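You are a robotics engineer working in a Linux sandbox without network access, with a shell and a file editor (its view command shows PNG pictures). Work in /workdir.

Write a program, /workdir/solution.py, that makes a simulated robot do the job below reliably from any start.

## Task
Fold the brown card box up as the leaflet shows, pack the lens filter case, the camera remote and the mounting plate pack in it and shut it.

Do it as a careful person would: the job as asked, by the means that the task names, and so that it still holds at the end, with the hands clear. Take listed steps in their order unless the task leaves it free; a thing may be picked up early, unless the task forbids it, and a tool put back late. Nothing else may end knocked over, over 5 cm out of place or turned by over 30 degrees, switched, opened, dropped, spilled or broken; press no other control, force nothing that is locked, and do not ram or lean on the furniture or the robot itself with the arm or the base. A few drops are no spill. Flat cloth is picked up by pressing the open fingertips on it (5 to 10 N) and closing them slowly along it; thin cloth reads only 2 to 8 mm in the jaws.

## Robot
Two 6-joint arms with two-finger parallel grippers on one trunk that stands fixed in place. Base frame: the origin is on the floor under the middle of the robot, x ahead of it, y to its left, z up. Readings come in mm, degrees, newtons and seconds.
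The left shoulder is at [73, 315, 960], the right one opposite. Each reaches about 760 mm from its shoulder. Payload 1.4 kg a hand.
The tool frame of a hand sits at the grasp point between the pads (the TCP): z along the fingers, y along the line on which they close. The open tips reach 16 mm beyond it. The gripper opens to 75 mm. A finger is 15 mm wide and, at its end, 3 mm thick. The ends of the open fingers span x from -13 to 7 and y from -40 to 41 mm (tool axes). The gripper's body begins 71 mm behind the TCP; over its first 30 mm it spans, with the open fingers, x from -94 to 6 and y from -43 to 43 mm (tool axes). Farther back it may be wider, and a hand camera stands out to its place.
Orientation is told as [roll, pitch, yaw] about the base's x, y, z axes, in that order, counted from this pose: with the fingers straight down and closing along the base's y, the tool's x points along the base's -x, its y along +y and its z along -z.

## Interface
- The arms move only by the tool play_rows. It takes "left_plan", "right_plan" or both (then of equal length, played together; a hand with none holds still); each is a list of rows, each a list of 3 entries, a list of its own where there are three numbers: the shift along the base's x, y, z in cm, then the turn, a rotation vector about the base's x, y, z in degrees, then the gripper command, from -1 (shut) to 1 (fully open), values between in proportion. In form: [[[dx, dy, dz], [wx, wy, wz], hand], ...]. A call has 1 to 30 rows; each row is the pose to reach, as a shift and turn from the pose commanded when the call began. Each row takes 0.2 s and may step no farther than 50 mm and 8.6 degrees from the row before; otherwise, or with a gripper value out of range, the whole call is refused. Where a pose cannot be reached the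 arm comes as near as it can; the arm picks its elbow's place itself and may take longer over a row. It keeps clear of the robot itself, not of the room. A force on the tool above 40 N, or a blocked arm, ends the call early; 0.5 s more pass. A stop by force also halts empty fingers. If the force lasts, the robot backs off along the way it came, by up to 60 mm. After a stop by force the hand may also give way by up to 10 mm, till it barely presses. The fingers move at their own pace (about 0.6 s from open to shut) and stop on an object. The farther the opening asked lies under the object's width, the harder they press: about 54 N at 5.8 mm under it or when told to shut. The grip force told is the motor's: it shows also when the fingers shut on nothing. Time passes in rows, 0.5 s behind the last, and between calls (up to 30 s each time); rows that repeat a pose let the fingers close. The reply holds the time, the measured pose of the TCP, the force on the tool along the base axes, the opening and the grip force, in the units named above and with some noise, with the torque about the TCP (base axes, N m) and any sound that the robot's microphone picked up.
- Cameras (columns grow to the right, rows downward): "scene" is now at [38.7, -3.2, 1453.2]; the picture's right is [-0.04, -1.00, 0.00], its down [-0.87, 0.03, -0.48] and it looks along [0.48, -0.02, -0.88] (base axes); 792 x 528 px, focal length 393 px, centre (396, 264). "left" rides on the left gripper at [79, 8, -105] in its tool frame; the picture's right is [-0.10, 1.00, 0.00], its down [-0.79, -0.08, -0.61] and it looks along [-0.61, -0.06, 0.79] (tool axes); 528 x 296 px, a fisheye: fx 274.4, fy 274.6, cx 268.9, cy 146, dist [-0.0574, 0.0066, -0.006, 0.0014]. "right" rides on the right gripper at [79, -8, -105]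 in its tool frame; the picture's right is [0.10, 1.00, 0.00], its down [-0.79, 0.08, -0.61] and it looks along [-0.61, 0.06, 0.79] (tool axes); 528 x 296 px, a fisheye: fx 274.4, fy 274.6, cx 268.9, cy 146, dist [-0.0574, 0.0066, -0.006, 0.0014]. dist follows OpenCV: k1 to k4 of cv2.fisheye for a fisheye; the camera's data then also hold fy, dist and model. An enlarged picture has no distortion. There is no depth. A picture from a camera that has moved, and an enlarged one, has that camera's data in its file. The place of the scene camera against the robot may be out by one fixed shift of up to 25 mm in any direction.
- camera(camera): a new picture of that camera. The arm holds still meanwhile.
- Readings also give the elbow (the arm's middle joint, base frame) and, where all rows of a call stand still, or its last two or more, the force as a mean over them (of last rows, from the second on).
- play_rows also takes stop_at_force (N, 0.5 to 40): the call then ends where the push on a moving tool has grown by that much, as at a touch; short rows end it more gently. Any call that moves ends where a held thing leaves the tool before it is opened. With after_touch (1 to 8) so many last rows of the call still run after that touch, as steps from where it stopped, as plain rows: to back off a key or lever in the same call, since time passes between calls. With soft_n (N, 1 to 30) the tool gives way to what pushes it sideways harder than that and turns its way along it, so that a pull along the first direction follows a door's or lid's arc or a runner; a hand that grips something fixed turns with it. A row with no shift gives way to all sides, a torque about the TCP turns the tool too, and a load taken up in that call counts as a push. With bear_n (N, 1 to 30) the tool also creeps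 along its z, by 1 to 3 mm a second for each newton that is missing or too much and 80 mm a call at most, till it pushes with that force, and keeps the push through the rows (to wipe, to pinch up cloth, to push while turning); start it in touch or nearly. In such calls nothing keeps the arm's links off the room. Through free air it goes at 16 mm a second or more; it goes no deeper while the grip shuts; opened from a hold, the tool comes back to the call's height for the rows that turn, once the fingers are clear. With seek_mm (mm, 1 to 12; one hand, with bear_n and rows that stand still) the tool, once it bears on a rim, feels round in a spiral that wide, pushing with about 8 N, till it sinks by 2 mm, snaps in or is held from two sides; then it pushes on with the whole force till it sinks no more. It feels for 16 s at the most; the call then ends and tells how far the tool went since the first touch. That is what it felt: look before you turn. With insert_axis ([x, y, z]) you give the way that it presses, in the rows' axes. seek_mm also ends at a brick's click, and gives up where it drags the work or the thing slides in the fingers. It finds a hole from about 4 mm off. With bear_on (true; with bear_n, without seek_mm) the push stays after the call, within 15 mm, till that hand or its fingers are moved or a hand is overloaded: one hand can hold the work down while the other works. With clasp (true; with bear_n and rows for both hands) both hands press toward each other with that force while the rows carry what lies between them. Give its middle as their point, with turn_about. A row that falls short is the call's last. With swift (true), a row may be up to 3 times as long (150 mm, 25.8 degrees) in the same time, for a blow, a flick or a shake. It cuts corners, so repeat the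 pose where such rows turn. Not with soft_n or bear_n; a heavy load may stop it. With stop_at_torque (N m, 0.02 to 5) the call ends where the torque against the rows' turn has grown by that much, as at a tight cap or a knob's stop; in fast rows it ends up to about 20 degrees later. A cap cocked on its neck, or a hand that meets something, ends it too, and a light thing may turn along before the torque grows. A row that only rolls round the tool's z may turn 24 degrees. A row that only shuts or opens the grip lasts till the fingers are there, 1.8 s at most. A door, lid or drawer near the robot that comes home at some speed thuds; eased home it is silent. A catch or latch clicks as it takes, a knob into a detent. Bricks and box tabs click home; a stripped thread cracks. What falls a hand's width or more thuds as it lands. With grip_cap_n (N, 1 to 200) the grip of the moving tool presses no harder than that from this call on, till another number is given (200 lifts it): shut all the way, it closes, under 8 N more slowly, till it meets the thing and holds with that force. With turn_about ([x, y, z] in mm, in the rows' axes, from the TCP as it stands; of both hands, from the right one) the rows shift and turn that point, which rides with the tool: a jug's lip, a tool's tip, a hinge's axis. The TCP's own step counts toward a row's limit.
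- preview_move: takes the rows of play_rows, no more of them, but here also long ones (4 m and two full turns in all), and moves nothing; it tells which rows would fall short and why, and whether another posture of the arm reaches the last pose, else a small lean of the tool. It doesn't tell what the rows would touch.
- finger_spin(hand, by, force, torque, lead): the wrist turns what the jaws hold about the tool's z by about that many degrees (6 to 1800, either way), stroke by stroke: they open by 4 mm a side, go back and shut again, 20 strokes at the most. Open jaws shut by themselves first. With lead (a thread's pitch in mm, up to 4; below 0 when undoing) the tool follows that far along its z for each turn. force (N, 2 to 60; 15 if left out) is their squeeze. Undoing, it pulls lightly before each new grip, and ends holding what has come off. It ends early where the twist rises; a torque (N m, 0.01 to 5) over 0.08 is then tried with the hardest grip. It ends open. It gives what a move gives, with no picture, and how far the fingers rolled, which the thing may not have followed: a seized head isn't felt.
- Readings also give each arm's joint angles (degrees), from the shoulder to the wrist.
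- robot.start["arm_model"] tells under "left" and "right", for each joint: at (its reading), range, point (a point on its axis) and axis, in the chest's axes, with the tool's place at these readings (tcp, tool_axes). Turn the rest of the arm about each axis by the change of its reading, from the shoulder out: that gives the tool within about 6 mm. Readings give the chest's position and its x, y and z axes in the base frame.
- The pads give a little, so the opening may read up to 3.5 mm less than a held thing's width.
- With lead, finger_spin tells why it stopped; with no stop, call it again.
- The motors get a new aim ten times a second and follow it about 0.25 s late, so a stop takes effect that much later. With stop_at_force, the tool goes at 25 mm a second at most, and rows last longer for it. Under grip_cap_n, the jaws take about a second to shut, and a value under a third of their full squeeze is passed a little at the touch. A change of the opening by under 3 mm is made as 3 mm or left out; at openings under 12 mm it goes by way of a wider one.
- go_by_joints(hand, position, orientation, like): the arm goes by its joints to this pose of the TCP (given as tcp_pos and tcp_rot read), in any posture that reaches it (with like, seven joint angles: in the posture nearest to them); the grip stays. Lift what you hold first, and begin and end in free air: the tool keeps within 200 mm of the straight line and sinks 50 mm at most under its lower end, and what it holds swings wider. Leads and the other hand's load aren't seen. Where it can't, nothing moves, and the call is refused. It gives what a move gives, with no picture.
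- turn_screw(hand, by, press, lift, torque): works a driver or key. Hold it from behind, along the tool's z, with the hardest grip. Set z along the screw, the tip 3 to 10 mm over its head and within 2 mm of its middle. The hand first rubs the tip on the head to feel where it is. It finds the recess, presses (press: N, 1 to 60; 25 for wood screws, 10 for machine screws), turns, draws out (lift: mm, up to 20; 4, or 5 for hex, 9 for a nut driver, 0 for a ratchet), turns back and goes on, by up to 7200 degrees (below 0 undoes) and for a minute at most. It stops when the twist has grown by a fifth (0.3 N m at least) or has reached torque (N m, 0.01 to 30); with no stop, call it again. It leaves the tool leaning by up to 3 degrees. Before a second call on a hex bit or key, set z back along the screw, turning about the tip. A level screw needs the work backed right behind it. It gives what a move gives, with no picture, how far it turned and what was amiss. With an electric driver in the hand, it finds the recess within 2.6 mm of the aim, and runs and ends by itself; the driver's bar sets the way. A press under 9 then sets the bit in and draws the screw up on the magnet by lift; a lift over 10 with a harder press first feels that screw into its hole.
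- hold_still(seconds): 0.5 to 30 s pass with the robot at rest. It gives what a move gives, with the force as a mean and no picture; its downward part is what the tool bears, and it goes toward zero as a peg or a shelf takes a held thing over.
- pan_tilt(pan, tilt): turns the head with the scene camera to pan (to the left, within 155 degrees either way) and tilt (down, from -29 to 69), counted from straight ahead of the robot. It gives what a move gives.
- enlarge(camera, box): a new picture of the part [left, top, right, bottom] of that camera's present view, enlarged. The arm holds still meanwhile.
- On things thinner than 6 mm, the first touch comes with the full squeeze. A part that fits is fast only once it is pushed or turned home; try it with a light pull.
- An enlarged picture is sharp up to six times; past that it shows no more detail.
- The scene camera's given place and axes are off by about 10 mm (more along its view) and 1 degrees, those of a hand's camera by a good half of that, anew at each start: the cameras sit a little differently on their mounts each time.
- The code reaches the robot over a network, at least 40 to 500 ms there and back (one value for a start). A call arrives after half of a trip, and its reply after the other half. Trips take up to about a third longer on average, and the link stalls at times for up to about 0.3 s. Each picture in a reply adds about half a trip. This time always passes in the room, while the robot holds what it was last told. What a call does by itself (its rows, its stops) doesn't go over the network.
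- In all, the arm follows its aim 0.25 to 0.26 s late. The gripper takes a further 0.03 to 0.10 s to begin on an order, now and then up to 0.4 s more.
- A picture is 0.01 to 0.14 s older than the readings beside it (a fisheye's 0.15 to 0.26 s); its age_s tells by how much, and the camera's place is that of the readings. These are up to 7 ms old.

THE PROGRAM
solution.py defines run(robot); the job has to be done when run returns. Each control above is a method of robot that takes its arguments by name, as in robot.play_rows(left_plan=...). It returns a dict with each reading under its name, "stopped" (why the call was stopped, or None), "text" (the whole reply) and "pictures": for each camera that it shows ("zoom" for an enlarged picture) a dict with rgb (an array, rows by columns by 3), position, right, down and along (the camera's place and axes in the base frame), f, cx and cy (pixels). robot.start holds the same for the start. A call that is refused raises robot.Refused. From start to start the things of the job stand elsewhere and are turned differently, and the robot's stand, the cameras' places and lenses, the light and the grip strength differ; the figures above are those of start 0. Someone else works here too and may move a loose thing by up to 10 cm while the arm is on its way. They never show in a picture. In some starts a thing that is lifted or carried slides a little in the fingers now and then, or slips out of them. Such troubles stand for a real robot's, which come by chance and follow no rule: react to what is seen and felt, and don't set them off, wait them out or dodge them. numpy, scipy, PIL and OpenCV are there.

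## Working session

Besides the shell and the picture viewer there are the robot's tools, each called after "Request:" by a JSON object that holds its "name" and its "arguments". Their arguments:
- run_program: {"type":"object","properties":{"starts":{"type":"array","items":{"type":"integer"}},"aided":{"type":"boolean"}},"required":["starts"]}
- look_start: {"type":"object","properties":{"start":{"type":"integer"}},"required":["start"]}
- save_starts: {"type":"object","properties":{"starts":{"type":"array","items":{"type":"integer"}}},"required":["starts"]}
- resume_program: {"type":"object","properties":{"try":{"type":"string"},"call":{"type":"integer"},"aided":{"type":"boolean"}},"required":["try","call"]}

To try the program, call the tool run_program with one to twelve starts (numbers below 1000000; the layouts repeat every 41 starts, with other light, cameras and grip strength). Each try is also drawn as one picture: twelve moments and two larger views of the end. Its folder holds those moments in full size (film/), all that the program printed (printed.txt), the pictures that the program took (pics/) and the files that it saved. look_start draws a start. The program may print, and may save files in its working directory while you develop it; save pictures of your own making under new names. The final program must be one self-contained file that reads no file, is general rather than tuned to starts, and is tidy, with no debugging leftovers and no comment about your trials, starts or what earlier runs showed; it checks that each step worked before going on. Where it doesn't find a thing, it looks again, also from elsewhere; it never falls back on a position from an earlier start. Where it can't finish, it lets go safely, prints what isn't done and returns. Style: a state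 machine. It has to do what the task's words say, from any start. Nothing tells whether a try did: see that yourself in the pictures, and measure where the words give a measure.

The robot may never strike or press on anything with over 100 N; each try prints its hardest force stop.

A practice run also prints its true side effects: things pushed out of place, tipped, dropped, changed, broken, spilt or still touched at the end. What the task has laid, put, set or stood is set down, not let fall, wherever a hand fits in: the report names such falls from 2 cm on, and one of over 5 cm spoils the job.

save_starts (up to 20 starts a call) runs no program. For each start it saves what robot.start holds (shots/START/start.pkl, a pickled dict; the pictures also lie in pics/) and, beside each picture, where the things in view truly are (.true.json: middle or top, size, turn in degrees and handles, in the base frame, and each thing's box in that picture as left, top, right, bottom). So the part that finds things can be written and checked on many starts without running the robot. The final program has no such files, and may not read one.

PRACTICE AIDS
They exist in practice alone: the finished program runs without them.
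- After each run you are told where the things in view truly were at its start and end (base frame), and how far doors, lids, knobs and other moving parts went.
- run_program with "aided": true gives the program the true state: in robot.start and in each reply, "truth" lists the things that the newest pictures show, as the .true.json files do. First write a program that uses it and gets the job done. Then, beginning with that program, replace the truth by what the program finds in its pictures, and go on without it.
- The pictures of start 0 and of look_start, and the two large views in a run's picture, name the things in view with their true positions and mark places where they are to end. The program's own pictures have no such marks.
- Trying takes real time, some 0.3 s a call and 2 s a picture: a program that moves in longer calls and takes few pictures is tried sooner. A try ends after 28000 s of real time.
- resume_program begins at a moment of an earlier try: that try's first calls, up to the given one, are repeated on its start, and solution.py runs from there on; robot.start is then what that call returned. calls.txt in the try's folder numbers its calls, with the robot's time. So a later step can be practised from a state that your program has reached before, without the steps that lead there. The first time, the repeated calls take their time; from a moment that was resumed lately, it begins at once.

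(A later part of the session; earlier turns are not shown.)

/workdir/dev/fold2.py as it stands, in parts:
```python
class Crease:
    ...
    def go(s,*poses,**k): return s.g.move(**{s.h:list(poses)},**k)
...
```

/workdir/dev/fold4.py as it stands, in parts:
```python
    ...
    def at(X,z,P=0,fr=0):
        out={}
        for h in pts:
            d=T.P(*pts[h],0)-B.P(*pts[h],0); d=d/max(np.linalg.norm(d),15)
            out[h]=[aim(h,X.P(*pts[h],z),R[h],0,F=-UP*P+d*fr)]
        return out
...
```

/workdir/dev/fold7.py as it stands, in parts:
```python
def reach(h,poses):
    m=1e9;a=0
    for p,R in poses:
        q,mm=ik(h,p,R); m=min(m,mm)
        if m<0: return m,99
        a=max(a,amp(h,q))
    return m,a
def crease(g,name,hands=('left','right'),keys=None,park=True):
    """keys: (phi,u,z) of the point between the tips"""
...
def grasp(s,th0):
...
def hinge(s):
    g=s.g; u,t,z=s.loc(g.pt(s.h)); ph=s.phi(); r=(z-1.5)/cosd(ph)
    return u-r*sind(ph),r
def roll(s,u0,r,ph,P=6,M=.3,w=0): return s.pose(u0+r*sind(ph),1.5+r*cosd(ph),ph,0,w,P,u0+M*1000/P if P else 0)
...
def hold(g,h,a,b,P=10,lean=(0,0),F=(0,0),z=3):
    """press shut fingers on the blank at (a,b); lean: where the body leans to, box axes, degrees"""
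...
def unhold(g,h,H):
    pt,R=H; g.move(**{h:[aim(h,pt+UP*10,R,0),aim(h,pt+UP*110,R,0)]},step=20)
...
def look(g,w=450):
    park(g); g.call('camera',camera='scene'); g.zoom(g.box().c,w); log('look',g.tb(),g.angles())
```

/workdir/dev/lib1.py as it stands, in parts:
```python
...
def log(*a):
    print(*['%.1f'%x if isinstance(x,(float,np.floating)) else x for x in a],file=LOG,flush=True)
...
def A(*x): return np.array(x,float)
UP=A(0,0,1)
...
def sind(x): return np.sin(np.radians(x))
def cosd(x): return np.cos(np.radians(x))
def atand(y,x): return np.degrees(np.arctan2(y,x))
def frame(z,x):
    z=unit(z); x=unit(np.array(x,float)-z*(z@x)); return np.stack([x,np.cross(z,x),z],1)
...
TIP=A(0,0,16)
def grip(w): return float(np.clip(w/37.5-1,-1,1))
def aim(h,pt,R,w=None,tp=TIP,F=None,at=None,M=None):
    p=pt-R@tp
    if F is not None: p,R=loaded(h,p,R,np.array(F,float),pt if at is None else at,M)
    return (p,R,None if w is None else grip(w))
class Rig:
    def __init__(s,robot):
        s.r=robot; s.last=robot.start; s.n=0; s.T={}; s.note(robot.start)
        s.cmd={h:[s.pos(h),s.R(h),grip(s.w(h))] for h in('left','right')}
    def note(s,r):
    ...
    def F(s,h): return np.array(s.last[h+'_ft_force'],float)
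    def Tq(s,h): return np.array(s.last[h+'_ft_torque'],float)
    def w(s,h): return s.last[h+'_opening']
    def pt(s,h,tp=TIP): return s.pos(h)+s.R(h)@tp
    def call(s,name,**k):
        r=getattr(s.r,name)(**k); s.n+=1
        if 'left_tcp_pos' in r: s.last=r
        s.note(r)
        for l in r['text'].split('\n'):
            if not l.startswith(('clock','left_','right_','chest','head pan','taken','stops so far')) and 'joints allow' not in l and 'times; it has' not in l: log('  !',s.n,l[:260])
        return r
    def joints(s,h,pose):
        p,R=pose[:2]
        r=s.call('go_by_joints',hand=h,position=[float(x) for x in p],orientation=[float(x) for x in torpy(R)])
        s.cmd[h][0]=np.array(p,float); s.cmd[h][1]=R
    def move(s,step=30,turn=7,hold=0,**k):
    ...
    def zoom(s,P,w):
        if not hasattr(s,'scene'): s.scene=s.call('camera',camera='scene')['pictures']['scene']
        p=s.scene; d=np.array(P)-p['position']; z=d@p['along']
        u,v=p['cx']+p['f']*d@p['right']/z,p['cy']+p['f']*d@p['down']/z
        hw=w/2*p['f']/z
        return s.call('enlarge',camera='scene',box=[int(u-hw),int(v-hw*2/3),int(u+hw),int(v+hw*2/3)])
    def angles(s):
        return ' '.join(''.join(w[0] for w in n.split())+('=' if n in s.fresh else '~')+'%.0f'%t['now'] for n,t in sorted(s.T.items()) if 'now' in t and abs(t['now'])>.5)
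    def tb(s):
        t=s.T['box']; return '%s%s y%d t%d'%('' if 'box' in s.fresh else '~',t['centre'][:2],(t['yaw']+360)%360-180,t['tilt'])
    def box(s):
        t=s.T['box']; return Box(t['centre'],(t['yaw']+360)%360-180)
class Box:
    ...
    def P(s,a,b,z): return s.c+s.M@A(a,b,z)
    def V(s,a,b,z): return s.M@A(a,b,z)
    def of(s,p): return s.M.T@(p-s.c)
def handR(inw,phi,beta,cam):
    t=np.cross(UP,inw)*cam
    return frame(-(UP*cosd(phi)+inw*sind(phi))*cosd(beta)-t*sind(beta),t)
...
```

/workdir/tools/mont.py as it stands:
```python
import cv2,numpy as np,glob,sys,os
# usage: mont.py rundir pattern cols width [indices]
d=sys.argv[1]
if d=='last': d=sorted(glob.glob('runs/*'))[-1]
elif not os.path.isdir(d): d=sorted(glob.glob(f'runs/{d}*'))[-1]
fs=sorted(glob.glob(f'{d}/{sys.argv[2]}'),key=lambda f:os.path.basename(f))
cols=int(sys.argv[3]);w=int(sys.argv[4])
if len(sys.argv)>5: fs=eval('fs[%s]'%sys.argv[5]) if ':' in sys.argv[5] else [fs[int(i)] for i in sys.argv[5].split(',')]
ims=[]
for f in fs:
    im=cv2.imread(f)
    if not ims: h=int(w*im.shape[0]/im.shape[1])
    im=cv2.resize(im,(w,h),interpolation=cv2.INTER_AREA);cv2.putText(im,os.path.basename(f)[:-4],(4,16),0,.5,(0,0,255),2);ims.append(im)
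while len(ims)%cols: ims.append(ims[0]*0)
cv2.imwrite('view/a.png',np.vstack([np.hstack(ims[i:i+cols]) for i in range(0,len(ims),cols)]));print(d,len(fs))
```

View /workdir/view/a.png

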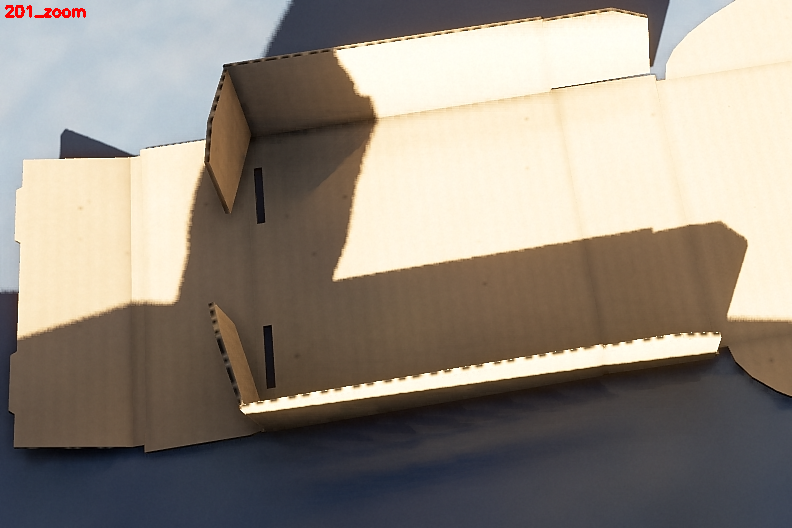

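```bash
cd /workdir && cat >> dev/fold7.py <<'E'
def ear(g,h,sa,sb,peak=135,wait=5):
    B=g.box(); nm=('left' if sa>0 else 'right'); th=g.T[nm+' side']['now']; nm+=(' front ear' if sb>0 else ' back ear')
    o=B.P(sa*91.6,sb*88.4,1.5); d0=B.V(0,sb,0)
    def pose(psi,up,v,w=None,P=0,free=False):
        cam,beta,t=v; e=B.V(sa*cosd(t),0,sind(t)); d=d0*cosd(psi)+B.V(-sa*sind(t),0,cosd(t))*sind(psi)
        R=frame(-e*cosd(beta)+d*sind(beta),d*cam)
        if free: d=d0*cosd(psi)+B.V(-sa*sind(th),0,cosd(th))*sind(psi); return aim(h,o+B.V(sa*cosd(th),0,sind(th))*45+e*(up-45)+d*35,R,w)
        return aim(h,o+e*up+d*35,R,w,F=-UP*P)
    p0=g.T[nm]['now'] if nm in g.T else 0
    best=max((min(15,reach(h,[pose(p,u,v,free=u>40)[:2] for p,u in((p0,85),(p0,35),(peak/2,35),(peak,35),(75,85))])[0])-abs(v[1])*.3-abs(v[2]-85)*.3,v) for v in[(c,b,t) for c in(1,-1) for b in(0,10,-10,20,-20) for t in(78,85,92,99)]); v=best[1]; log(nm,best)
    g.joints(h,pose(p0,85,v,free=True))
    g.move(**{h:[pose(p0,80,v,36,free=True)]},hold=1)
    g.move(**{h:[pose(p0,37,v,36,free=True)]},hold=1)
    g.move(**{h:[(None,None,-1),pose(p0,37,v,0)]},grip_cap_n=200)
    def st(t): log(g.n,t,B.of(g.pt(h)),'w',g.w(h),'F',B.M.T@g.F(h),'Tz %.2f'%g.Tq(h)[2],g.tb(),g.angles())
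    st('grip')
    g.move(**{h:[pose(p,37,v,0,2) for p in np.linspace(p0,peak,19)[1:]]},turn=8.4,hold=1); st('peak')
    if wait: g.call('hold_still',seconds=wait)
    r=(peak-14)*.64
    g.move(**{h:[pose(p,37,v,0,0) for p in np.linspace(peak,r,8)[1:]]},turn=8.4); st('back')
    g.move(**{h:[(None,None,grip(28)),pose(r,85,v,28,free=True)]}); st('free')
E
cat > dev/e14.py <<'E'
def run(robot):
    g=Rig(robot); g.call('camera',camera='scene'); g.T.setdefault('left side',{'now':80}); g.T.setdefault('right side',{'now':80})
    try:
        H=(g.pt('right'),g.R('right')); g.cmd['right'][:2]=aim('right',*H,F=-UP*9)[:2]
        for sa,sb in((1,-1),(-1,-1)): ear(g,'left',sa,sb)
        unhold(g,'right',H); look(g)
    except robot.Refused as e: log('REFUSED',e)
    print(g.angles())
E
tools/mk dev/e14.py
```

```text
(no output)
```

Request:
{"name": "resume_program", "arguments": {"try": "033_start14", "call": 174, "aided": true}}

```text
start 14: the program ran to its end; ended at 271 s after 2 calls; force stops 0; side effects: gear box lid is still touched; picture: runs/034_start14/film.png
truly, at the start (base frame, mm): brown card box middle [355.0, 134.0, 741.0], turned -170.0 degrees; lens filter case middle [676.0, 185.0, 748.0], turned 150.0 degrees; brown card box inside top [356.0, 132.0, 743.0], turned -170.0 degrees; camera remote middle [378.0, 469.0, 748.0], turned -31.0 degrees; mounting plate pack middle [622.0, -454.0, 748.0], turned -9.0 degrees; brown card box right back ear middle [257.0, -4.0, 741.0], turned to 0.0 degrees (shut 90.0, open 0.0); brown card box front wall middle [334.0, 253.0, 741.0], turned to -0.0 degrees (shut 90.0, open 0.0); brown card box right lid wing middle [290.0, -123.0, 741.0], turned to 0.0 degrees (shut 90.0, open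 0.0); brown card box wall top middle [328.0, 285.0, 741.0], turned to -0.0 degrees (shut 90.0, open 0.0); brown card box back wall middle [377.0, 14.0, 741.0], turned to -0.0 degrees (shut 90.0, open 0.0); brown card box inner wall middle [322.0, 317.0, 741.0], turned to -0.0 degrees (shut 90.0, open 0.0); brown card box right front ear middle [215.0, 228.0, 741.0], turned to -0.0 degrees (shut 90.0, open 0.0); brown card box lid middle [397.0, -100.0, 741.0], turned to 0.0 degrees (shut 90.0, open 0.0); brown card box left front ear middle [453.0, 271.0, 741.0], turned to -0.0 degrees (shut 90.0, open 0.0); brown card box right side middle [236.0, 112.0, 741.0], turned to 0.0 degrees (shut 90.0, open 0.0); brown card box left side middle [474.0, 155.0, 741.0], turned to 0.0 degrees (shut 90.0, open 0.0)
truly, at the end (base frame, mm): brown card box middle [382.0, 188.0, 742.0], turned -168.0 degrees; lens filter case middle [676.0, 185.0, 748.0], turned 150.0 degrees; brown card box inside top [383.0, 186.0, 743.0], turned -168.0 degrees; camera remote middle [378.0, 469.0, 748.0], turned -31.0 degrees; brown card box lid flap middle [454.0, -153.0, 742.0], turned to 0.2 degrees (shut 90.0, open 0.0); brown card box lid middle [431.0, -44.0, 741.0], turned to 0.2 degrees (shut 90.0, open 0.0); brown card box right side middle [288.0, 168.0, 771.0], turned to 80.4 degrees (shut 90.0, open 0.0); brown card box right lid wing middle [324.0, -71.0, 742.0], turned to 0.2 degrees (shut 90.0, open 0.0); brown card box right front ear middle [296.0, 267.0, 775.0], turned to 77.4 degrees (shut 90.0, open 0.0); brown card box right back ear middle [312.0, 53.0, 771.0], turned to -1.1 degrees (shut 90.0, open 0.0); brown card box left lid wing middle [540.0, -25.0, 742.0], turned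 to 0.1 degrees (shut 90.0, open 0.0); brown card box back wall middle [407.0, 69.0, 742.0], turned to -0.3 degrees (shut 90.0, open 0.0); brown card box front wall middle [357.0, 307.0, 742.0], turned to 0.7 degrees (shut 90.0, open 0.0); brown card box wall top middle [351.0, 339.0, 742.0], turned to 0.3 degrees (shut 90.0, open 0.0); brown card box left front ear middle [430.0, 294.0, 776.0], turned to 78.2 degrees (shut 90.0, open 0.0); brown card box left back ear middle [501.0, 93.0, 771.0], turned to -0.8 degrees (shut 90.0, open 0.0)
truly, parts that move: brown card box right back ear turns from 90 (shut) to 0 (open) degrees: 0 at the start, -1.1 to 0 on the way, -1.1 at the end; brown card box front wall turns from 90 (shut) to 0 (open) degrees: -0 at the start, -0 to 0.9 on the way, 0.7 at the end; brown card box right lid wing turns from 90 (shut) to 0 (open) degrees: 0 at the start, 0 to 0.2 on the way, 0.2 at the end; brown card box wall top turns from 90 (shut) to 0 (open) degrees: -0 at the start, -0 to 0.3 on the way, 0.3 at the end; brown card box back wall turns from 90 (shut) to 0 (open) degrees: -0 at the start, -1.3 to -0 on the way, -0.3 at the end; brown card box inner wall turns from 90 (shut) to 0 (open) degrees: -0 at the start, -0 to 17.5 on the way, 17.5 at the end; brown card box right front ear turns from 90 (shut) to 0 (open) degrees: -0 at the start, -0 to 77.4 on the way, 77.4 at the end; brown card box lid turns from 90 (shut) to 0 (open) degrees: 0 at the start, 0 to 1 on the way, 0.2 at the end
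fw=1 lbe=-1 lfe=78 ls~80 rbe=-1 rfe=77 rs=80
```

```bash
cd /workdir && tools/R
```

```text
runs/034_start14
left back ear (np.float64(-4.651244404746436), (1, 0, 85))
REFUSED it found no way there; nothing moved
175 271.0 s camera
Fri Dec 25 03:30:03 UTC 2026
```

```bash
cd /workdir && python3 - <<'E'
s=open('dev/fold7.py').read()
i=s.rfind('def ear(')
t=s[i:]
t=t.replace("if free: d=d0*cosd(psi)","if free: psi=psi if psi>40 else psi/3; d=d0*cosd(psi)")
t=t.replace("p0=g.T[nm]['now'] if nm in g.T else 0","p0=20")
open('dev/fold7.py','w').write(s[:i]+t)
E
tools/mk dev/e14.py
```

```text
(no output)
```

Request:
{"name": "resume_program", "arguments": {"try": "033_start14", "call": 174, "aided": true}}

```text
start 14: the program ran to its end; ended at 315 s after 23 calls; force stops 0; side effects: none; picture: runs/035_start14/film.png
truly, at the start (base frame, mm): brown card box middle [355.0, 134.0, 741.0], turned -170.0 degrees; lens filter case middle [676.0, 185.0, 748.0], turned 150.0 degrees; brown card box inside top [356.0, 132.0, 743.0], turned -170.0 degrees; camera remote middle [378.0, 469.0, 748.0], turned -31.0 degrees; mounting plate pack middle [622.0, -454.0, 748.0], turned -9.0 degrees; brown card box right back ear middle [257.0, -4.0, 741.0], turned to 0.0 degrees (shut 90.0, open 0.0); brown card box front wall middle [334.0, 253.0, 741.0], turned to -0.0 degrees (shut 90.0, open 0.0); brown card box right lid wing middle [290.0, -123.0, 741.0], turned to 0.0 degrees (shut 90.0, open 0.0); brown card box wall top middle [328.0, 285.0, 741.0], turned to -0.0 degrees (shut 90.0, open 0.0); brown card box back wall middle [377.0, 14.0, 741.0], turned to -0.0 degrees (shut 90.0, open 0.0); brown card box inner wall middle [322.0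, 317.0, 741.0], turned to -0.0 degrees (shut 90.0, open 0.0); brown card box right front ear middle [215.0, 228.0, 741.0], turned to -0.0 degrees (shut 90.0, open 0.0); brown card box lid middle [397.0, -100.0, 741.0], turned to 0.0 degrees (shut 90.0, open 0.0); brown card box left front ear middle [453.0, 271.0, 741.0], turned to -0.0 degrees (shut 90.0, open 0.0); brown card box right side middle [236.0, 112.0, 741.0], turned to 0.0 degrees (shut 90.0, open 0.0); brown card box left side middle [474.0, 155.0, 741.0], turned to 0.0 degrees (shut 90.0, open 0.0)
truly, at the end (base frame, mm): brown card box middle [376.0, 191.0, 742.0], turned -167.0 degrees; lens filter case middle [676.0, 185.0, 748.0], turned 150.0 degrees; brown card box inside top [377.0, 189.0, 743.0], turned -167.0 degrees; camera remote middle [378.0, 469.0, 748.0], turned -31.0 degrees; mounting plate pack middle [622.0, -454.0, 748.0], turned -9.0 degrees; brown card box inner wall middle [335.0, 371.0, 751.0], turned to 17.4 degrees (shut 90.0, open 0.0); brown card box wall top middle [342.0, 341.0, 742.0], turned to 0.3 degrees (shut 90.0, open 0.0); brown card box right front ear middle [289.0, 268.0, 775.0], turned to 77.3 degrees (shut 90.0, open 0.0); brown card box front wall middle [349.0, 309.0, 742.0], turned to 0.9 degrees (shut 90.0, open 0.0); brown card box left front ear middle [420.0, 298.0, 774.0], turned to 78.1 degrees (shut 90.0, open 0.0); brown card box right side middle [283.0, 169.0, 771.0], turned to 80.6 degrees (shut 90.0, open 0.0); brown card box left side middle [469.0, 212.0, 771.0], turned to 83.0 degrees (shut 90.0, open 0.0)
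truly, parts that move: brown card box right back ear turns from 90 (shut) to 0 (open) degrees: 0 at the start, -1.1 to 133.2 on the way, 77.1 at the end; brown card box front wall turns from 90 (shut) to 0 (open) degrees: -0 at the start, -0 to 0.9 on the way, 0.9 at the end; brown card box right lid wing turns from 90 (shut) to 0 (open) degrees: 0 at the start, 0 to 0.2 on the way, 0.2 at the end; brown card box wall top turns from 90 (shut) to 0 (open) degrees: -0 at the start, -0 to 0.3 on the way, 0.3 at the end; brown card box back wall turns from 90 (shut) to 0 (open) degrees: -0 at the start, -3.2 to -0 on the way, -1 at the end; brown card box inner wall turns from 90 (shut) to 0 (open) degrees: -0 at the start, -0 to 17.4 on the way, 17.4 at the end; brown card box right front ear turns from 90 (shut) to 0 (open) degrees: -0 at the start, -0 to 77.4 on the way, 77.3 at the end; brown card box lid turns from 90 (shut) to 0 (open) degrees: 0 at the start, 0 to 2.4 on the way, 0.7 at the end
bw~-1 fw=1 iw=17 lbe~75 lfe=78 ls=83 l~1 rbe~77 rfe=77 rs=81
```

```bash
cd /workdir && tools/R
```

```text
runs/035_start14
left back ear (np.float64(11.816595482588165), (1, 0, 92))
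5 grip [  86.6 -123.6   40.7] w 2.1 F [ 3.5 -2.7  1.2] Tz 0.03 [392.0, 190.0] y10 t0 bw=-2 lbe=17 lfe=78 ls=92 l=1 rbe=-1 rfe=77 rs=80
6 peak [ 68.8 -70.9  38.9] w 2.1 F [-1.5 -1.5  3.1] Tz 0.60 [385.0, 191.0] y11 t0 bw=-1 lbe=128 lfe=78 ls=91 l=1 rbe=-1 rfe=77 rs=80
8 back [ 63.2 -97.7  39.1] w 2.1 F [ 3.3 -2.1  0.1] Tz -0.05 [385.0, 191.0] y11 t0 bw=-1 lbe=77 lfe=78 ls=90 rbe=-1 rfe=77 rs=80
9 free [ 63.1 -95.   86.4] w 28.1 F [-0.6  0.7 -0.9] Tz 0.00 [385.0, 191.0] y11 t0 bw=-1 lbe=75 lfe=78 ls=83 rbe=-1 rfe=77 rs=80
right back ear (15.0, (-1, 0, 85))
13 grip [ -89.  -124.5   41.7] w 2.1 F [-2.1 -0.2  1. ] Tz 0.04 [376.0, 190.0] y13 t0 bw=-1 lbe=75 lfe=78 ls=83 rbe=18 rfe=77 rs=87
14 peak [-75.  -70.2  40.7] w 2.1 F [-0.1 -4.7  3.8] Tz 0.03 [376.0, 191.0] y13 t1 bw=-3 fw=1 lbe=75 lfe=78 ls=83 l=2 rbe=133 rfe=77 rs=89
16 back [-67.1 -98.8  42.3] w 2.1 F [-3.2 -0.1 -0.5] Tz 0.12 [376.0, 191.0] y13 t1 bw=-3 fw=1 lbe=75 lfe=78 ls=83 l=2 rbe=77 rfe=77 rs=88
17 free [-70.3 -94.7  88.5] w 28.1 F [-0.6  0.9 -0.6] Tz 0.00 [376.0, 191.0] y13 t0 bw=-1 fw=1 lbe=75 lfe=78 ls=83 l=1 rbe=77 rfe=77 rs=81
look [376.0, 191.0] y13 t0 bw~-1 fw=1 iw=17 lbe~75 lfe=78 ls=83 l~1 rbe~77 rfe=77 rs=81
197 314.6 s enlarge
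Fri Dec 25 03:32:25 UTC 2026
```

```bash
cd /workdir && cat > dev/fold8.py <<'E'
def d2(a): return A(-cosd(a),sind(a))
def onwall(c1,S,s): return A(0,1.5)+59*d2(c1)+6.8*d2(c1+S/2)+s*d2(c1+S)+1.5*d2(c1+S-90)
def two(s,T1,T2,F=(0,0),at=None,under=0):
    """fingertips at T1 (inner) and T2 (outer), in (u,z); F acts at `at`"""
    d=T1-T2; w=np.hypot(*d); ph=-atand(d[1],d[0]); m=(T1+T2)/2; at=m if at is None else at
    return aim(s.h,s.at(*m)+s.bias,handR(s.inw,ph,s.beta,s.cam),w-under,TIP,s.inw*F[0]+UP*F[1],s.at(*at))
def front(g,S0):
    B=g.box(); s=Crease(g,'left',B.P(0,91.6,0),B.V(0,-1,0),59,0,1,'front wall')
    def push(c1,S,f):
        T1=onwall(c1,S,36+9*c1/90); w=min(72,(T1[1]-8)/sind(48)); return two(s,T1,T1-w*d2(180-48),-f*d2(c1+S-90),T1)
    m=[]
    for cam in(1,-1):
        s.cam=cam; m.append((reach('left',[push(0,S0,0)[:2],push(90,60,0)[:2],two(s,A(8,20),A(-2,20))[:2]])[0],cam))
    log(m); s.cam=max(m)[1]
    H=hold(g,'right',0,-15,20,(-5,-25),F=(0,3.5))
    p=push(0,S0,0); o=-s.inw*18
    g.joints('left',(p[0]+o*2+UP*60,p[1]))
    s.go((p[0]+o*2+UP*5,p[1],p[2]),(p[0]+o,p[1],p[2]),hold=1,grip_cap_n=200); s.st('start')
    for c in((0,10,20,30),(40,50,60),(70,80,90)):
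        s.go(*[push(c1,S0+(60-S0)*min(1,c1/20),3.5) for c1 in c],step=15); s.st('c%d'%c[-1]); g.zoom(B.P(0,100,30),300)
    for SS in((60,75,90),(105,120),(135,150),(165,)):
        ps=[]
        for S in SS:
            T1=onwall(90,S,45); n=-6.5*d2(S)
            ps.append(two(s,T1,A(-1.5,np.interp(S,(90,150,180),(35,26,20))),(7,n[1]),None))
        s.go(*ps,turn=5); s.st('S%d'%S); g.zoom(B.P(0,100,30),300)
    s.go(two(s,A(8,20),A(-1.5,20),(3,-3),under=10),hold=3); s.st('shut'); g.zoom(B.P(0,100,30),300)
    g.call('hold_still',seconds=5)
    s.go(two(s,A(8,20),A(-1.5,20),under=10),(None,None,grip(30)),hold=1); s.st('open')
    s.go(two(s,A(18,100),A(-12,100)))
    unhold(g,'right',H)
E
sed -i 's#dev/fold7.py#dev/fold7.py dev/fold8.py#' tools/mk
cat > dev/e15.py <<'E'
def run(robot):
    g=Rig(robot); g.call('camera',camera='scene'); g.T.setdefault('left side',{'now':80}); g.T.setdefault('right side',{'now':80})
    try:
        C=crease(g,'inner wall',('left',),keys=((0,-25,0),(0,0,38),(10,7,38)))
        if grasp(C,17):
            u0,r=hinge(C); g.call('hold_still',seconds=4)
            C.go(*[roll(C,u0,r,ph,2,0) for ph in(-10,-20,-30,-38)]); C.st('back')
            C.go((None,None,grip(30)),roll(C,u0,r+50,-38,0,w=30)); C.st('free')
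            front(g,g.T['inner wall']['now']+g.T['wall top']['now'])
        look(g)
    except robot.Refused as e: log('REFUSED',e)
    print(g.angles())
E
tools/mk dev/e15.py
```

```text
(no output)
```

Request:
{"name": "resume_program", "arguments": {"try": "035_start14", "call": 197, "aided": true}}

```text
start 14: the program ran to its end; ended at 368 s after 39 calls; force stops 0; side effects: none; picture: runs/036_start14/film.png
truly, at the start (base frame, mm): brown card box middle [355.0, 134.0, 741.0], turned -170.0 degrees; lens filter case middle [676.0, 185.0, 748.0], turned 150.0 degrees; brown card box inside top [356.0, 132.0, 743.0], turned -170.0 degrees; camera remote middle [378.0, 469.0, 748.0], turned -31.0 degrees; mounting plate pack middle [622.0, -454.0, 748.0], turned -9.0 degrees; brown card box right back ear middle [257.0, -4.0, 741.0], turned to 0.0 degrees (shut 90.0, open 0.0); brown card box front wall middle [334.0, 253.0, 741.0], turned to -0.0 degrees (shut 90.0, open 0.0); brown card box right lid wing middle [290.0, -123.0, 741.0], turned to 0.0 degrees (shut 90.0, open 0.0); brown card box wall top middle [328.0, 285.0, 741.0], turned to -0.0 degrees (shut 90.0, open 0.0); brown card box back wall middle [377.0, 14.0, 741.0], turned to -0.0 degrees (shut 90.0, open 0.0); brown card box inner wall middle [322.0, 317.0, 741.0], turned to -0.0 degrees (shut 90.0, open 0.0); brown card box right front ear middle [215.0, 228.0, 741.0], turned to -0.0 degrees (shut 90.0, open 0.0); brown card box lid middle [397.0, -100.0, 741.0], turned to 0.0 degrees (shut 90.0, open 0.0); brown card box left front ear middle [453.0, 271.0, 741.0], turned to -0.0 degrees (shut 90.0, open 0.0); brown card box right side middle [236.0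, 112.0, 741.0], turned to 0.0 degrees (shut 90.0, open 0.0); brown card box left side middle [474.0, 155.0, 741.0], turned to 0.0 degrees (shut 90.0, open 0.0)
truly, at the end (base frame, mm): brown card box middle [381.0, 187.0, 741.0], turned -166.0 degrees; lens filter case middle [676.0, 185.0, 748.0], turned 150.0 degrees; brown card box inside top [382.0, 185.0, 743.0], turned -166.0 degrees; camera remote middle [378.0, 469.0, 748.0], turned -31.0 degrees; mounting plate pack middle [622.0, -454.0, 748.0], turned -9.0 degrees; brown card box inner wall middle [342.0, 347.0, 770.0], turned to 73.5 degrees (shut 90.0, open 0.0); brown card box wall top middle [344.0, 336.0, 742.0], turned to 1.4 degrees (shut 90.0, open 0.0); brown card box right front ear middle [292.0, 262.0, 775.0], turned to 77.4 degrees (shut 90.0, open 0.0); brown card box front wall middle [352.0, 304.0, 742.0], turned to 0.0 degrees (shut 90.0, open 0.0); brown card box left front ear middle [423.0, 298.0, 774.0], turned to 71.0 degrees (shut 90.0, open 0.0); brown card box right side middle [288.0, 164.0, 771.0], turned to 80.3 degrees (shut 90.0, open 0.0); brown card box left side middle [474.0, 209.0, 771.0], turned to 82.9 degrees (shut 90.0, open 0.0)
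truly, parts that move: brown card box right back ear turns from 90 (shut) to 0 (open) degrees: 0 at the start, -1.1 to 133.2 on the way, 76.5 at the end; brown card box front wall turns from 90 (shut) to 0 (open) degrees: -0 at the start, -0.1 to 8 on the way, 0 at the end; brown card box right lid wing turns from 90 (shut) to 0 (open) degrees: 0 at the start, 0 to 0.2 on the way, 0.2 at the end; brown card box wall top turns from 90 (shut) to 0 (open) degrees: -0 at the start, -0 to 9.3 on the way, 1.4 at the end; brown card box back wall turns from 90 (shut) to 0 (open) degrees: -0 at the start, -3.2 to 0.1 on the way, 0.1 at the end; brown card box inner wall turns from 90 (shut) to 0 (open) degrees: -0 at the start, -0 to 144.5 on the way, 73.5 at the end; brown card box right front ear turns from 90 (shut) to 0 (open) degrees: -0 at the start, -0 to 78.4 on the way, 77.4 at the end; brown card box lid turns from 90 (shut) to 0 (open) degrees: 0 at the start, -0.1 to 2.4 on the way, -0.1 at the end
iw=74 lbe~74 lfe=71 ls=83 rbe~76 rfe=77 rs=80 wt=1
```

```bash
cd /workdir && sed -i 's/cut -c1-190/cut -c1-230/' tools/L; tools/R; python3 tools/mont.py last 'pics/*zoom.png' 3 520 -9:
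```

```text
runs/036_start14
inner wall left 0 -1 0 7.8 50.1
5 down [ 6.3 -0.8  0.4] [-68.7  -0.8   0.6] phi 0.1 w 75.0 gf 0.0 F [ 0.3 -0.3  6. ] T 0.20 [376.0, 191.0] y13 t0 bw=-1 iw=17 lbe=75 lfe=78 ls=83 l=1 rbe=77 rfe=77 rs=81
6 shut [ 0.8  1.2 36.2] [-1.3  1.2 36.2] phi -0.7 w 2.1 gf 52.5 F [-1.1  3.   6.8] T -0.16 [380.0, 187.0] y13 t0 iw=81 lbe=74 lfe=78 ls=83 rbe=76 rfe=77 rs=80 wt=6
8 back [-21.5  -4.9  25.3] [-23.2  -4.9  24. ] phi -37.1 w 2.1 gf 52.8 F [ 1.3 -0.9  0.6] T -0.01 [381.0, 186.0] y14 t0 iw=49 lbe=74 lfe=78 ls=83 rbe=76 rfe=77 rs=80 wt=1
9 free [-38.   -3.5  73.3] [-61.7  -3.8  54.9] phi -37.9 w 30.0 gf 0.2 F [ 0.3 -1.  -1. ] T 0.01 [381.0, 186.0] y14 t0 iw=45 lbe=74 lfe=78 ls=83 rbe=76 rfe=77 rs=80 wt=1
[(np.float64(-20.98906814136737), 1), (np.float64(36.22215955077573), -1)]
hold right 315 [-10.4 -12.2   8.8] [-1.5 -3.7 22.6]
14 start [-130.2   -0.6    7.5] [-110.1   -0.7   29.8] phi 47.9 w 30.0 gf 0.0 F [0.8 0.  0.5] T 0.01 [381.0, 186.0] y14 t0 iw=45 lbe=74 lfe=78 ls=83 rbe=76 rfe=77 rs=80 wt=1
15 c30 [-95.5  -4.1  24.1] [-49.3  -2.5  79.3] phi 50.1 w 72.0 gf 0.2 F [-2.4  2.7 -1.6] T 0.06 [381.0, 186.0] y14 t0 fw=2 iw=45 lbe=74 lfe=78 ls=83 rbe=76 rfe=77 rs=80 wt=1
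18 c60 [-64.8   0.7  37.2] [-14.9   0.3  89.4] phi 46.3 w 72.2 gf 0.6 F [-4.1  0.9 -0.5] T 0.08 [381.0, 186.0] y14 t0 fw=8 iw=82 lbe=74 lfe=78 ls=83 rbe=76 rfe=77 rs=80 wt=9
20 c90 [-17.3   1.8  27.6] [33.8  0.8 78.2] phi 44.7 w 72.0 gf 0.5 F [-3.4  1.7  1.2] T 0.14 [381.0, 186.0] y14 t0 fw=3 iw=144 lbe=74 lfe=78 ls=83 rbe=76 rfe=78 rs=80 wt=8
22 S90 [12.8 -4.1 30.2] [62.4 -4.7 64.2] phi 34.4 w 60.1 gf 0.0 F [-0.2  1.2 -0.5] T -0.06 [381.0, 186.0] y14 t0 iw=74 lbe=74 lfe=78 ls=83 rbe=76 rfe=77 rs=80 wt=1
24 S120 [23.6  1.9 28. ] [69.5  1.2 44.9] phi 20.2 w 48.9 gf 0.1 F [-0.6 -1.3  0.3] T 0.00 [381.0, 186.0] y14 t0 iw=74 lbe=74 lfe=78 ls=83 rbe=76 rfe=77 rs=80 wt=1
26 S150 [34.9  9.  23.4] [66.7  9.  26.1] phi 4.9 w 31.9 gf 0.0 F [-1.3 -2.4  0.5] T -0.01 [381.0, 186.0] y14 t0 iw=74 lbe=74 lfe=78 ls=83 rbe=76 rfe=77 rs=80 wt=1
28 S165 [36.5 10.8 19.7] [58.5 11.2 18.2] phi -3.7 w 22.1 gf 0.1 F [-0.9 -1.2 -0.2] T -0.03 [381.0, 186.0] y14 t0 iw=74 lbe=74 lfe=78 ls=83 rbe=76 rfe=77 rs=80 wt=1
30 shut [17.1  2.  16.1] [17.1  2.  16.1] phi 2.4 w 0.0 gf 41.0 F [-0.5  1.2 -0.1] T 0.00 [381.0, 187.0] y14 t0 iw=74 lbe=74 lfe=78 ls=83 rbe=76 rfe=77 rs=80 wt=1
33 open [-10.5  -2.3  18.1] [19.5 -2.4 18.3] phi 0.2 w 30.0 gf 0.1 F [0.8 0.  0.1] T 0.05 [381.0, 187.0] y14 t0 iw=74 lbe=74 lfe=71 ls=83 rbe=76 rfe=77 rs=80 wt=1
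look [381.0, 187.0] y14 t0 iw=74 lbe~74 lfe=71 ls=83 rbe~76 rfe=77 rs=80 wt=1
236 368.4 s enlarge
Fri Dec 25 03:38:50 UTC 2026
runs/036_start14 9
```

View /workdir/view/a.png

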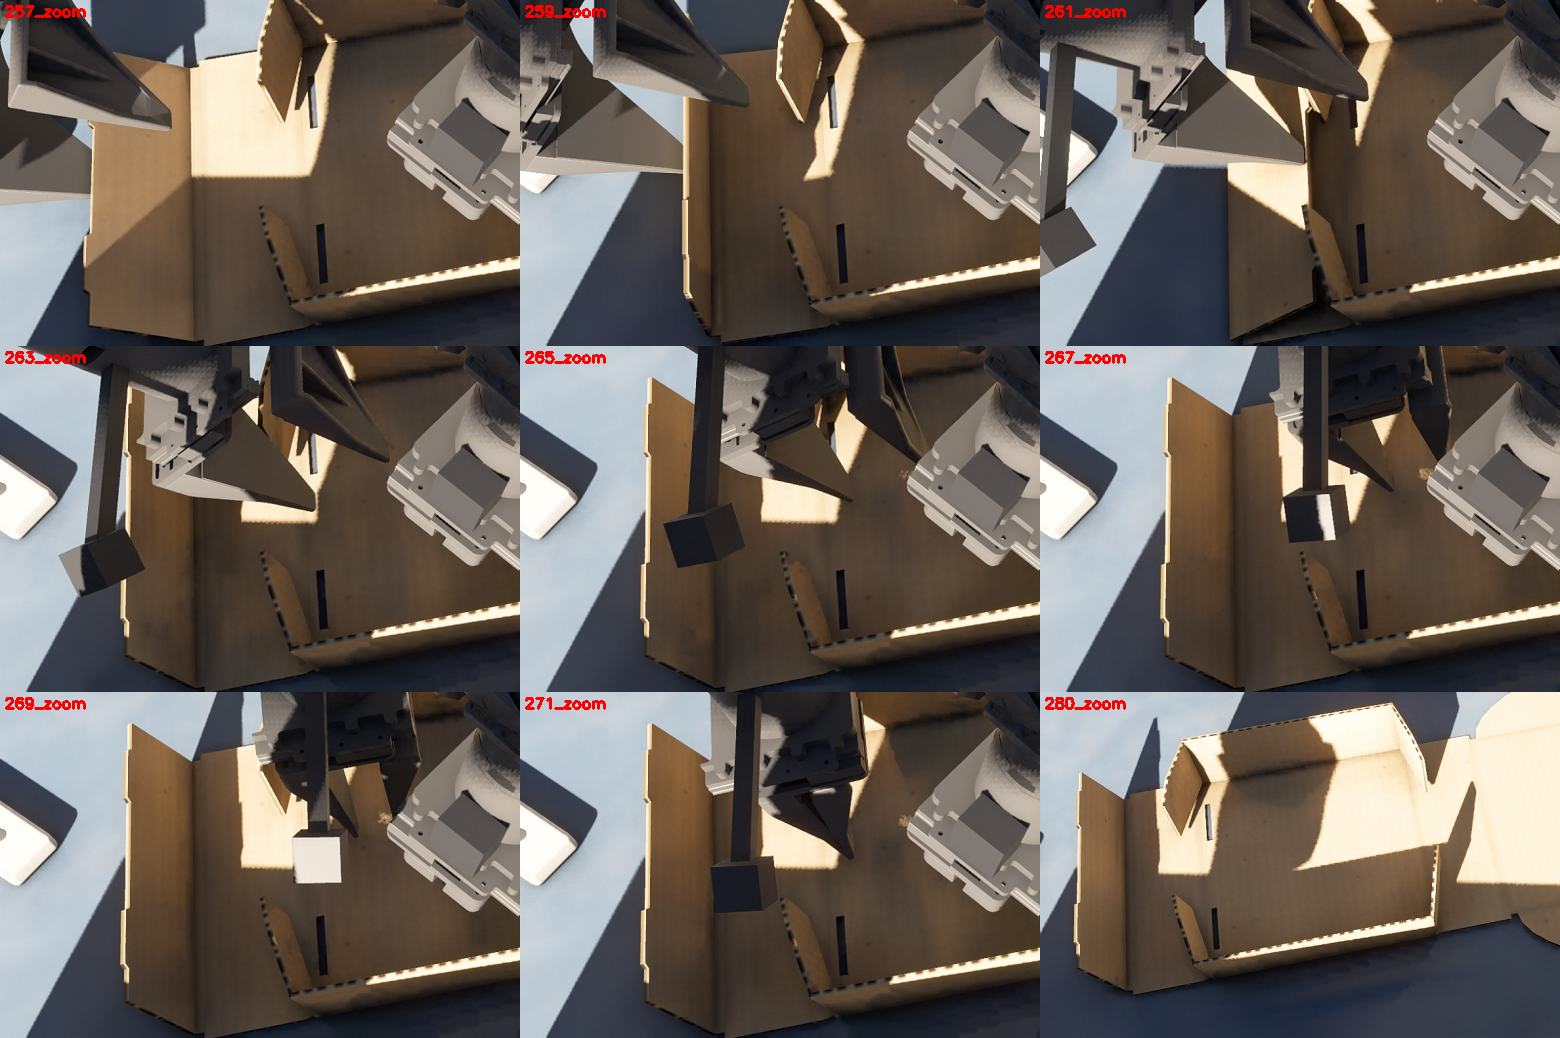

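```bash
cd /workdir && sed -i "s/s.cmd={h:\[s.pos(h),s.R(h),grip(s.w(h))\]/s.cmd={h:[s.pos(h),s.R(h),-1 if s.last[h+'_grasp_force']>4 else grip(s.w(h))]/" dev/lib1.py && python3 - <<'E'
s=open('dev/fold8.py').read()
s=s[:s.index('def front(')]
s+='''def wall(g,cam=-1):
    B=g.box(); return Crease(g,'left',B.P(0,91.6,0),B.V(0,-1,0),59,0,cam,'front wall')
def lift(g,r,top=85,ph1=25):
    s=wall(g); B=g.box()
    def p(c1,ph,f,w=0):
        c3=A(0,1.5)+65.8*d2(c1); T=c3+r*d2(90+ph); F=f*d2(c1+90)
        return aim(s.h,s.at(*T),handR(s.inw,ph,0,s.cam),w,TIP,s.inw*F[0]+UP*F[1],s.at(*c3))
    for c in((10,20,30,40),(55,70,top)):
        s.go(*[p(c1,ph1*c1/top,4.5) for c1 in c],step=15); s.st('lift')
    g.zoom(B.P(0,100,30),300); g.call('hold_still',seconds=4)
    s.go(p(70,15,2),p(52,0,0)); s.st('back')
    s.go((None,None,grip(30)),(p(52,0,0)[0]+UP*45,None,grip(30))); s.st('free'); g.zoom(B.P(0,100,30),300)
def front(g):
    B=g.box(); s=wall(g)
    def p(T2,ph,w,F=(0,0)): return two(s,A(*T2)+w*d2(180+ph),A(*T2),F)
    s.go(p((-110,100),-30,72),p((-115,45),-60,72),p((-105,28),-60,72),hold=1,grip_cap_n=200); s.st('start')
    s.go(p((-80,28),-60,72,(0,0)),p((-50,28),-60,72,(2,0)),p((-28,28),-60,72,(3,-1)),step=15); s.st('touch'); g.zoom(B.P(0,100,30),300)
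    s.go(p((-15,32),-50,68,(4.5,-1)),p((-1.5,35),-40,64,(6,-2)),step=15,turn=5); s.st('up'); g.zoom(B.P(0,100,30),300)
    for SS in((90,105,120),(135,150),(165,)):
        ps=[]
        for S in SS:
            T1=onwall(90,S,45); n=-4.5*d2(S)
            ps.append(two(s,T1,A(-1.5,np.interp(S,(90,150,180),(35,26,20))),(6,n[1]),None))
        s.go(*ps,turn=5); s.st('S%d'%S); g.zoom(B.P(0,100,30),300)
    s.go(two(s,A(8,20),A(-1.5,20),(3,-3),under=10),hold=3); s.st('shut'); g.zoom(B.P(0,100,30),300)
    g.call('hold_still',seconds=5)
    s.go(two(s,A(8,20),A(-1.5,20),under=10),(None,None,grip(30)),hold=1); s.st('open')
    s.go(two(s,A(18,100),A(-12,100)))
'''
open('dev/fold8.py','w').write(s)
E
cat > dev/e15.py <<'E'
def run(robot):
    g=Rig(robot); g.call('camera',camera='scene'); g.T.setdefault('left side',{'now':80}); g.T.setdefault('right side',{'now':80})
    try:
        H=hold(g,'right',0,-15,18,(-5,-25),F=(0,3))
        lift(g,36)
        front(g)
        unhold(g,'right',H)
        look(g)
    except robot.Refused as e: log('REFUSED',e)
    print(g.angles())
E
tools/mk dev/e15.py; sed -n 200,205p runs/036_start14/calls.txt
```

```text
200 317.6 s play_rows
201 318.4 s play_rows
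202 319.6 s play_rows
203 322.1 s play_rows
204 326.7 s hold_still
205 329.0 s play_rows
```

Request:
{"name": "resume_program", "arguments": {"try": "036_start14", "call": 203, "aided": true}}

```text
start 14: the program ran to its end; ended at 370 s after 33 calls; force stops 1, the hardest at 40 N; side effects: none; picture: runs/037_start14/film.png
truly, at the start (base frame, mm): brown card box middle [355.0, 134.0, 741.0], turned -170.0 degrees; lens filter case middle [676.0, 185.0, 748.0], turned 150.0 degrees; brown card box inside top [356.0, 132.0, 743.0], turned -170.0 degrees; camera remote middle [378.0, 469.0, 748.0], turned -31.0 degrees; mounting plate pack middle [622.0, -454.0, 748.0], turned -9.0 degrees; brown card box right back ear middle [257.0, -4.0, 741.0], turned to 0.0 degrees (shut 90.0, open 0.0); brown card box front wall middle [334.0, 253.0, 741.0], turned to -0.0 degrees (shut 90.0, open 0.0); brown card box right lid wing middle [290.0, -123.0, 741.0], turned to 0.0 degrees (shut 90.0, open 0.0); brown card box wall top middle [328.0, 285.0, 741.0], turned to -0.0 degrees (shut 90.0, open 0.0); brown card box back wall middle [377.0, 14.0, 741.0], turned to -0.0 degrees (shut 90.0, open 0.0); brown card box inner wall middle [322.0, 317.0, 741.0], turned to -0.0 degrees (shut 90.0, open 0.0); brown card box right front ear middle [215.0, 228.0, 741.0], turned to -0.0 degrees (shut 90.0, open 0.0); brown card box lid middle [397.0, -100.0, 741.0], turned to 0.0 degrees (shut 90.0, open 0.0); brown card box left front ear middle [453.0, 271.0, 741.0], turned to -0.0 degrees (shut 90.0, open 0.0); brown card box right side middle [236.0, 112.0, 741.0], turned to 0.0 degrees (shut 90.0, open 0.0); brown card box left side middle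 [474.0, 155.0, 741.0], turned to 0.0 degrees (shut 90.0, open 0.0)
truly, at the end (base frame, mm): brown card box middle [374.0, 201.0, 742.0], turned -165.0 degrees; lens filter case middle [676.0, 185.0, 748.0], turned 150.0 degrees; brown card box inside top [374.0, 200.0, 743.0], turned -165.0 degrees; camera remote middle [378.0, 469.0, 748.0], turned -31.0 degrees; mounting plate pack middle [622.0, -454.0, 748.0], turned -9.0 degrees; brown card box inner wall middle [344.0, 317.0, 819.0], turned to 61.1 degrees (shut 90.0, open 0.0); brown card box wall top middle [341.0, 328.0, 790.0], turned to 3.4 degrees (shut 90.0, open 0.0); brown card box right front ear middle [285.0, 275.0, 775.0], turned to 79.8 degrees (shut 90.0, open 0.0); brown card box front wall middle [346.0, 308.0, 765.0], turned to 51.2 degrees (shut 90.0, open 0.0); brown card box left front ear middle [415.0, 308.0, 774.0], turned to 81.5 degrees (shut 90.0, open 0.0); brown card box right side middle [280.0, 177.0, 771.0], turned to 80.5 degrees (shut 90.0, open 0.0); brown card box left side middle [466.0, 225.0, 771.0], turned to 82.7 degrees (shut 90.0, open 0.0); brown card box right back ear middle [332.0, 92.0, 775.0], turned to 76.3 degrees (shut 90.0, open 0.0)
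truly, parts that move: brown card box right back ear turns from 90 (shut) to 0 (open) degrees: 0 at the start, 0 to 77.1 on the way, 76.3 at the end; brown card box front wall turns from 90 (shut) to 0 (open) degrees: -0 at the start, -0.1 to 91.7 on the way, 51.2 at the end; brown card box right lid wing turns from 90 (shut) to 0 (open) degrees: 0 at the start, 0 to 0 on the way, 0 at the end; brown card box wall top turns from 90 (shut) to 0 (open) degrees: -0 at the start, -0.2 to 15.9 on the way, 3.4 at the end; brown card box back wall turns from 90 (shut) to 0 (open) degrees: -0 at the start, -1 to 0.2 on the way, -0 at the end; brown card box inner wall turns from 90 (shut) to 0 (open) degrees: -0 at the start, -0 to 109.2 on the way, 61.1 at the end; brown card box right front ear turns from 90 (shut) to 0 (open) degrees: -0 at the start, -0 to 96.4 on the way, 79.8 at the end; brown card box lid turns from 90 (shut) to 0 (open) degrees: 0 at the start, -0.2 to 0.7 on the way, -0 at the end
fw=51 iw=61 lbe~74 lfe=82 ls=83 rbe=76 rfe=80 rs=80 wt=3
```

```bash
cd /workdir && tools/R; python3 tools/mont.py last 'pics/*zoom.png' 3 480 -9:
```

```text
runs/037_start14
hold right 315 [ -9.  -11.8  10.2] [-1.9 -3.4 21.5]
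5 lift [-46.6  -2.   72. ] [-48.6  -2.   72.5] phi 13.2 w 2.1 gf 53.1 F [-5.  -3.8 -1.4] T 0.08 [380.0, 187.0] y13 t0 fw=32 iw=63 lbe=74 lfe=78 ls=83 rbe=76 rfe=77 rs=80 wt=7
6 lift [10.7 -1.2 97.7] [ 8.8 -1.2 98.6] phi 25.4 w 2.1 gf 52.5 F [-4.7 -0.2  3.6] T 0.25 [380.0, 187.0] y13 t0 fw=82 iw=33 lbe=74 lfe=88 ls=79 rbe=76 rfe=87 rs=76
10 back [-46.1  -1.3  82. ] [-48.2  -1.2  82.1] phi 3.1 w 2.1 gf 52.8 F [-1.2  4.   1.7] T 0.13 [380.0, 187.0] y13 t0 fw=43 iw=48 lbe=74 lfe=78 ls=79 rbe=76 rfe=77 rs=76 wt=1
11 free [-27.4  -6.7 121.9] [-57.4  -6.8 122.7] phi 1.4 w 30.0 gf 0.1 F [ 0.2 -0.  -0.3] T 0.05 [380.0, 187.0] y13 t0 fw=43 iw=46 lbe=74 lfe=78 ls=79 rbe=76 rfe=77 rs=76 wt=1
13 start [-70.8  -4.2  82.1] [-108.1   -4.4   20.5] phi -58.8 w 72.0 gf 0.0 F [-0.  -0.2 -0.4] T -0.01 [380.0, 187.0] y13 t0 fw=43 iw=46 lbe=74 lfe=78 ls=79 rbe=76 rfe=77 rs=76 wt=1
14 touch [10.4 -4.9 82.2] [-25.5  -5.9  19.8] phi -60.1 w 72.0 gf 0.2 F [-1.5  1.  -1.2] T -0.05 [380.0, 187.0] y13 t0 fw=80 iw=54 lbe=74 lfe=87 ls=77 rbe=76 rfe=86 rs=75 wt=3
16 up [48.  -2.  74.6] [-0.5 -3.2 32.4] phi -41.0 w 64.3 gf 1.3 F [-8.9  2.   5.3] T -0.05 [380.0, 187.0] y13 t0 fw=92 iw=67 lbe=74 lfe=96 ls=77 rbe=76 rfe=95 rs=75 wt=6
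18 S120 [49.2  0.  63.6] [ 1.9 -1.  47.9] phi -18.4 w 49.8 gf 4.0 F [-12.6   0.5  21.1] T -0.39 [380.0, 187.0] y13 t0 fw=92 iw=82 lbe=74 lfe=97 ls=77 rbe=76 rfe=96 rs=77 wt=6
  ! 20 stopped in row 4 (left hand): the force on the tool passed its limit at 40 N (the readings are from after the stop); the commanded pose is now the measured one
20 S150 [36.6  0.  66.5] [-0.7  0.  59.5] phi -10.7 w 38.0 gf 0.0 F [-0.5 -0.9  1.8] T -0.00 [381.0, 186.0] y13 t0 fw=91 iw=82 lbe=74 lfe=94 ls=78 rbe=76 rfe=94 rs=78 wt=6
22 S165 [30.5  1.4 62.4] [ 9.6  1.2 65.8] phi 9.2 w 21.2 gf 0.1 F [-5.6 -0.9 29.3] T -0.23 [382.0, 184.0] y14 t0 fw=91 iw=85 lbe=74 lfe=95 ls=78 rbe=76 rfe=94 rs=78 wt=9
24 shut [20.6  0.6 60.7] [20.6  0.6 60.7] phi -4.7 w 0.0 gf 39.0 F [-4.1 -1.5 30.7] T 0.07 [382.0, 184.0] y14 t0 fw=91 iw=88 lbe=74 lfe=94 ls=79 rbe=76 rfe=94 rs=79 wt=11
27 open [57.7  5.5 50.5] [28.7  5.3 45.7] phi -9.4 w 29.4 gf 0.0 F [ 3.6 -1.6 15.8] T 0.09 [381.0, 187.0] y14 t0 fw=90 iw=109 lbe=74 lfe=90 ls=82 rbe=76 rfe=90 rs=82 wt=16
look [374.0, 201.0] y15 t0 fw=51 iw=61 lbe~74 lfe=82 ls=83 rbe=76 rfe=80 rs=80 wt=3
236 369.6 s enlarge
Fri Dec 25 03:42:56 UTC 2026
runs/037_start14 9
```

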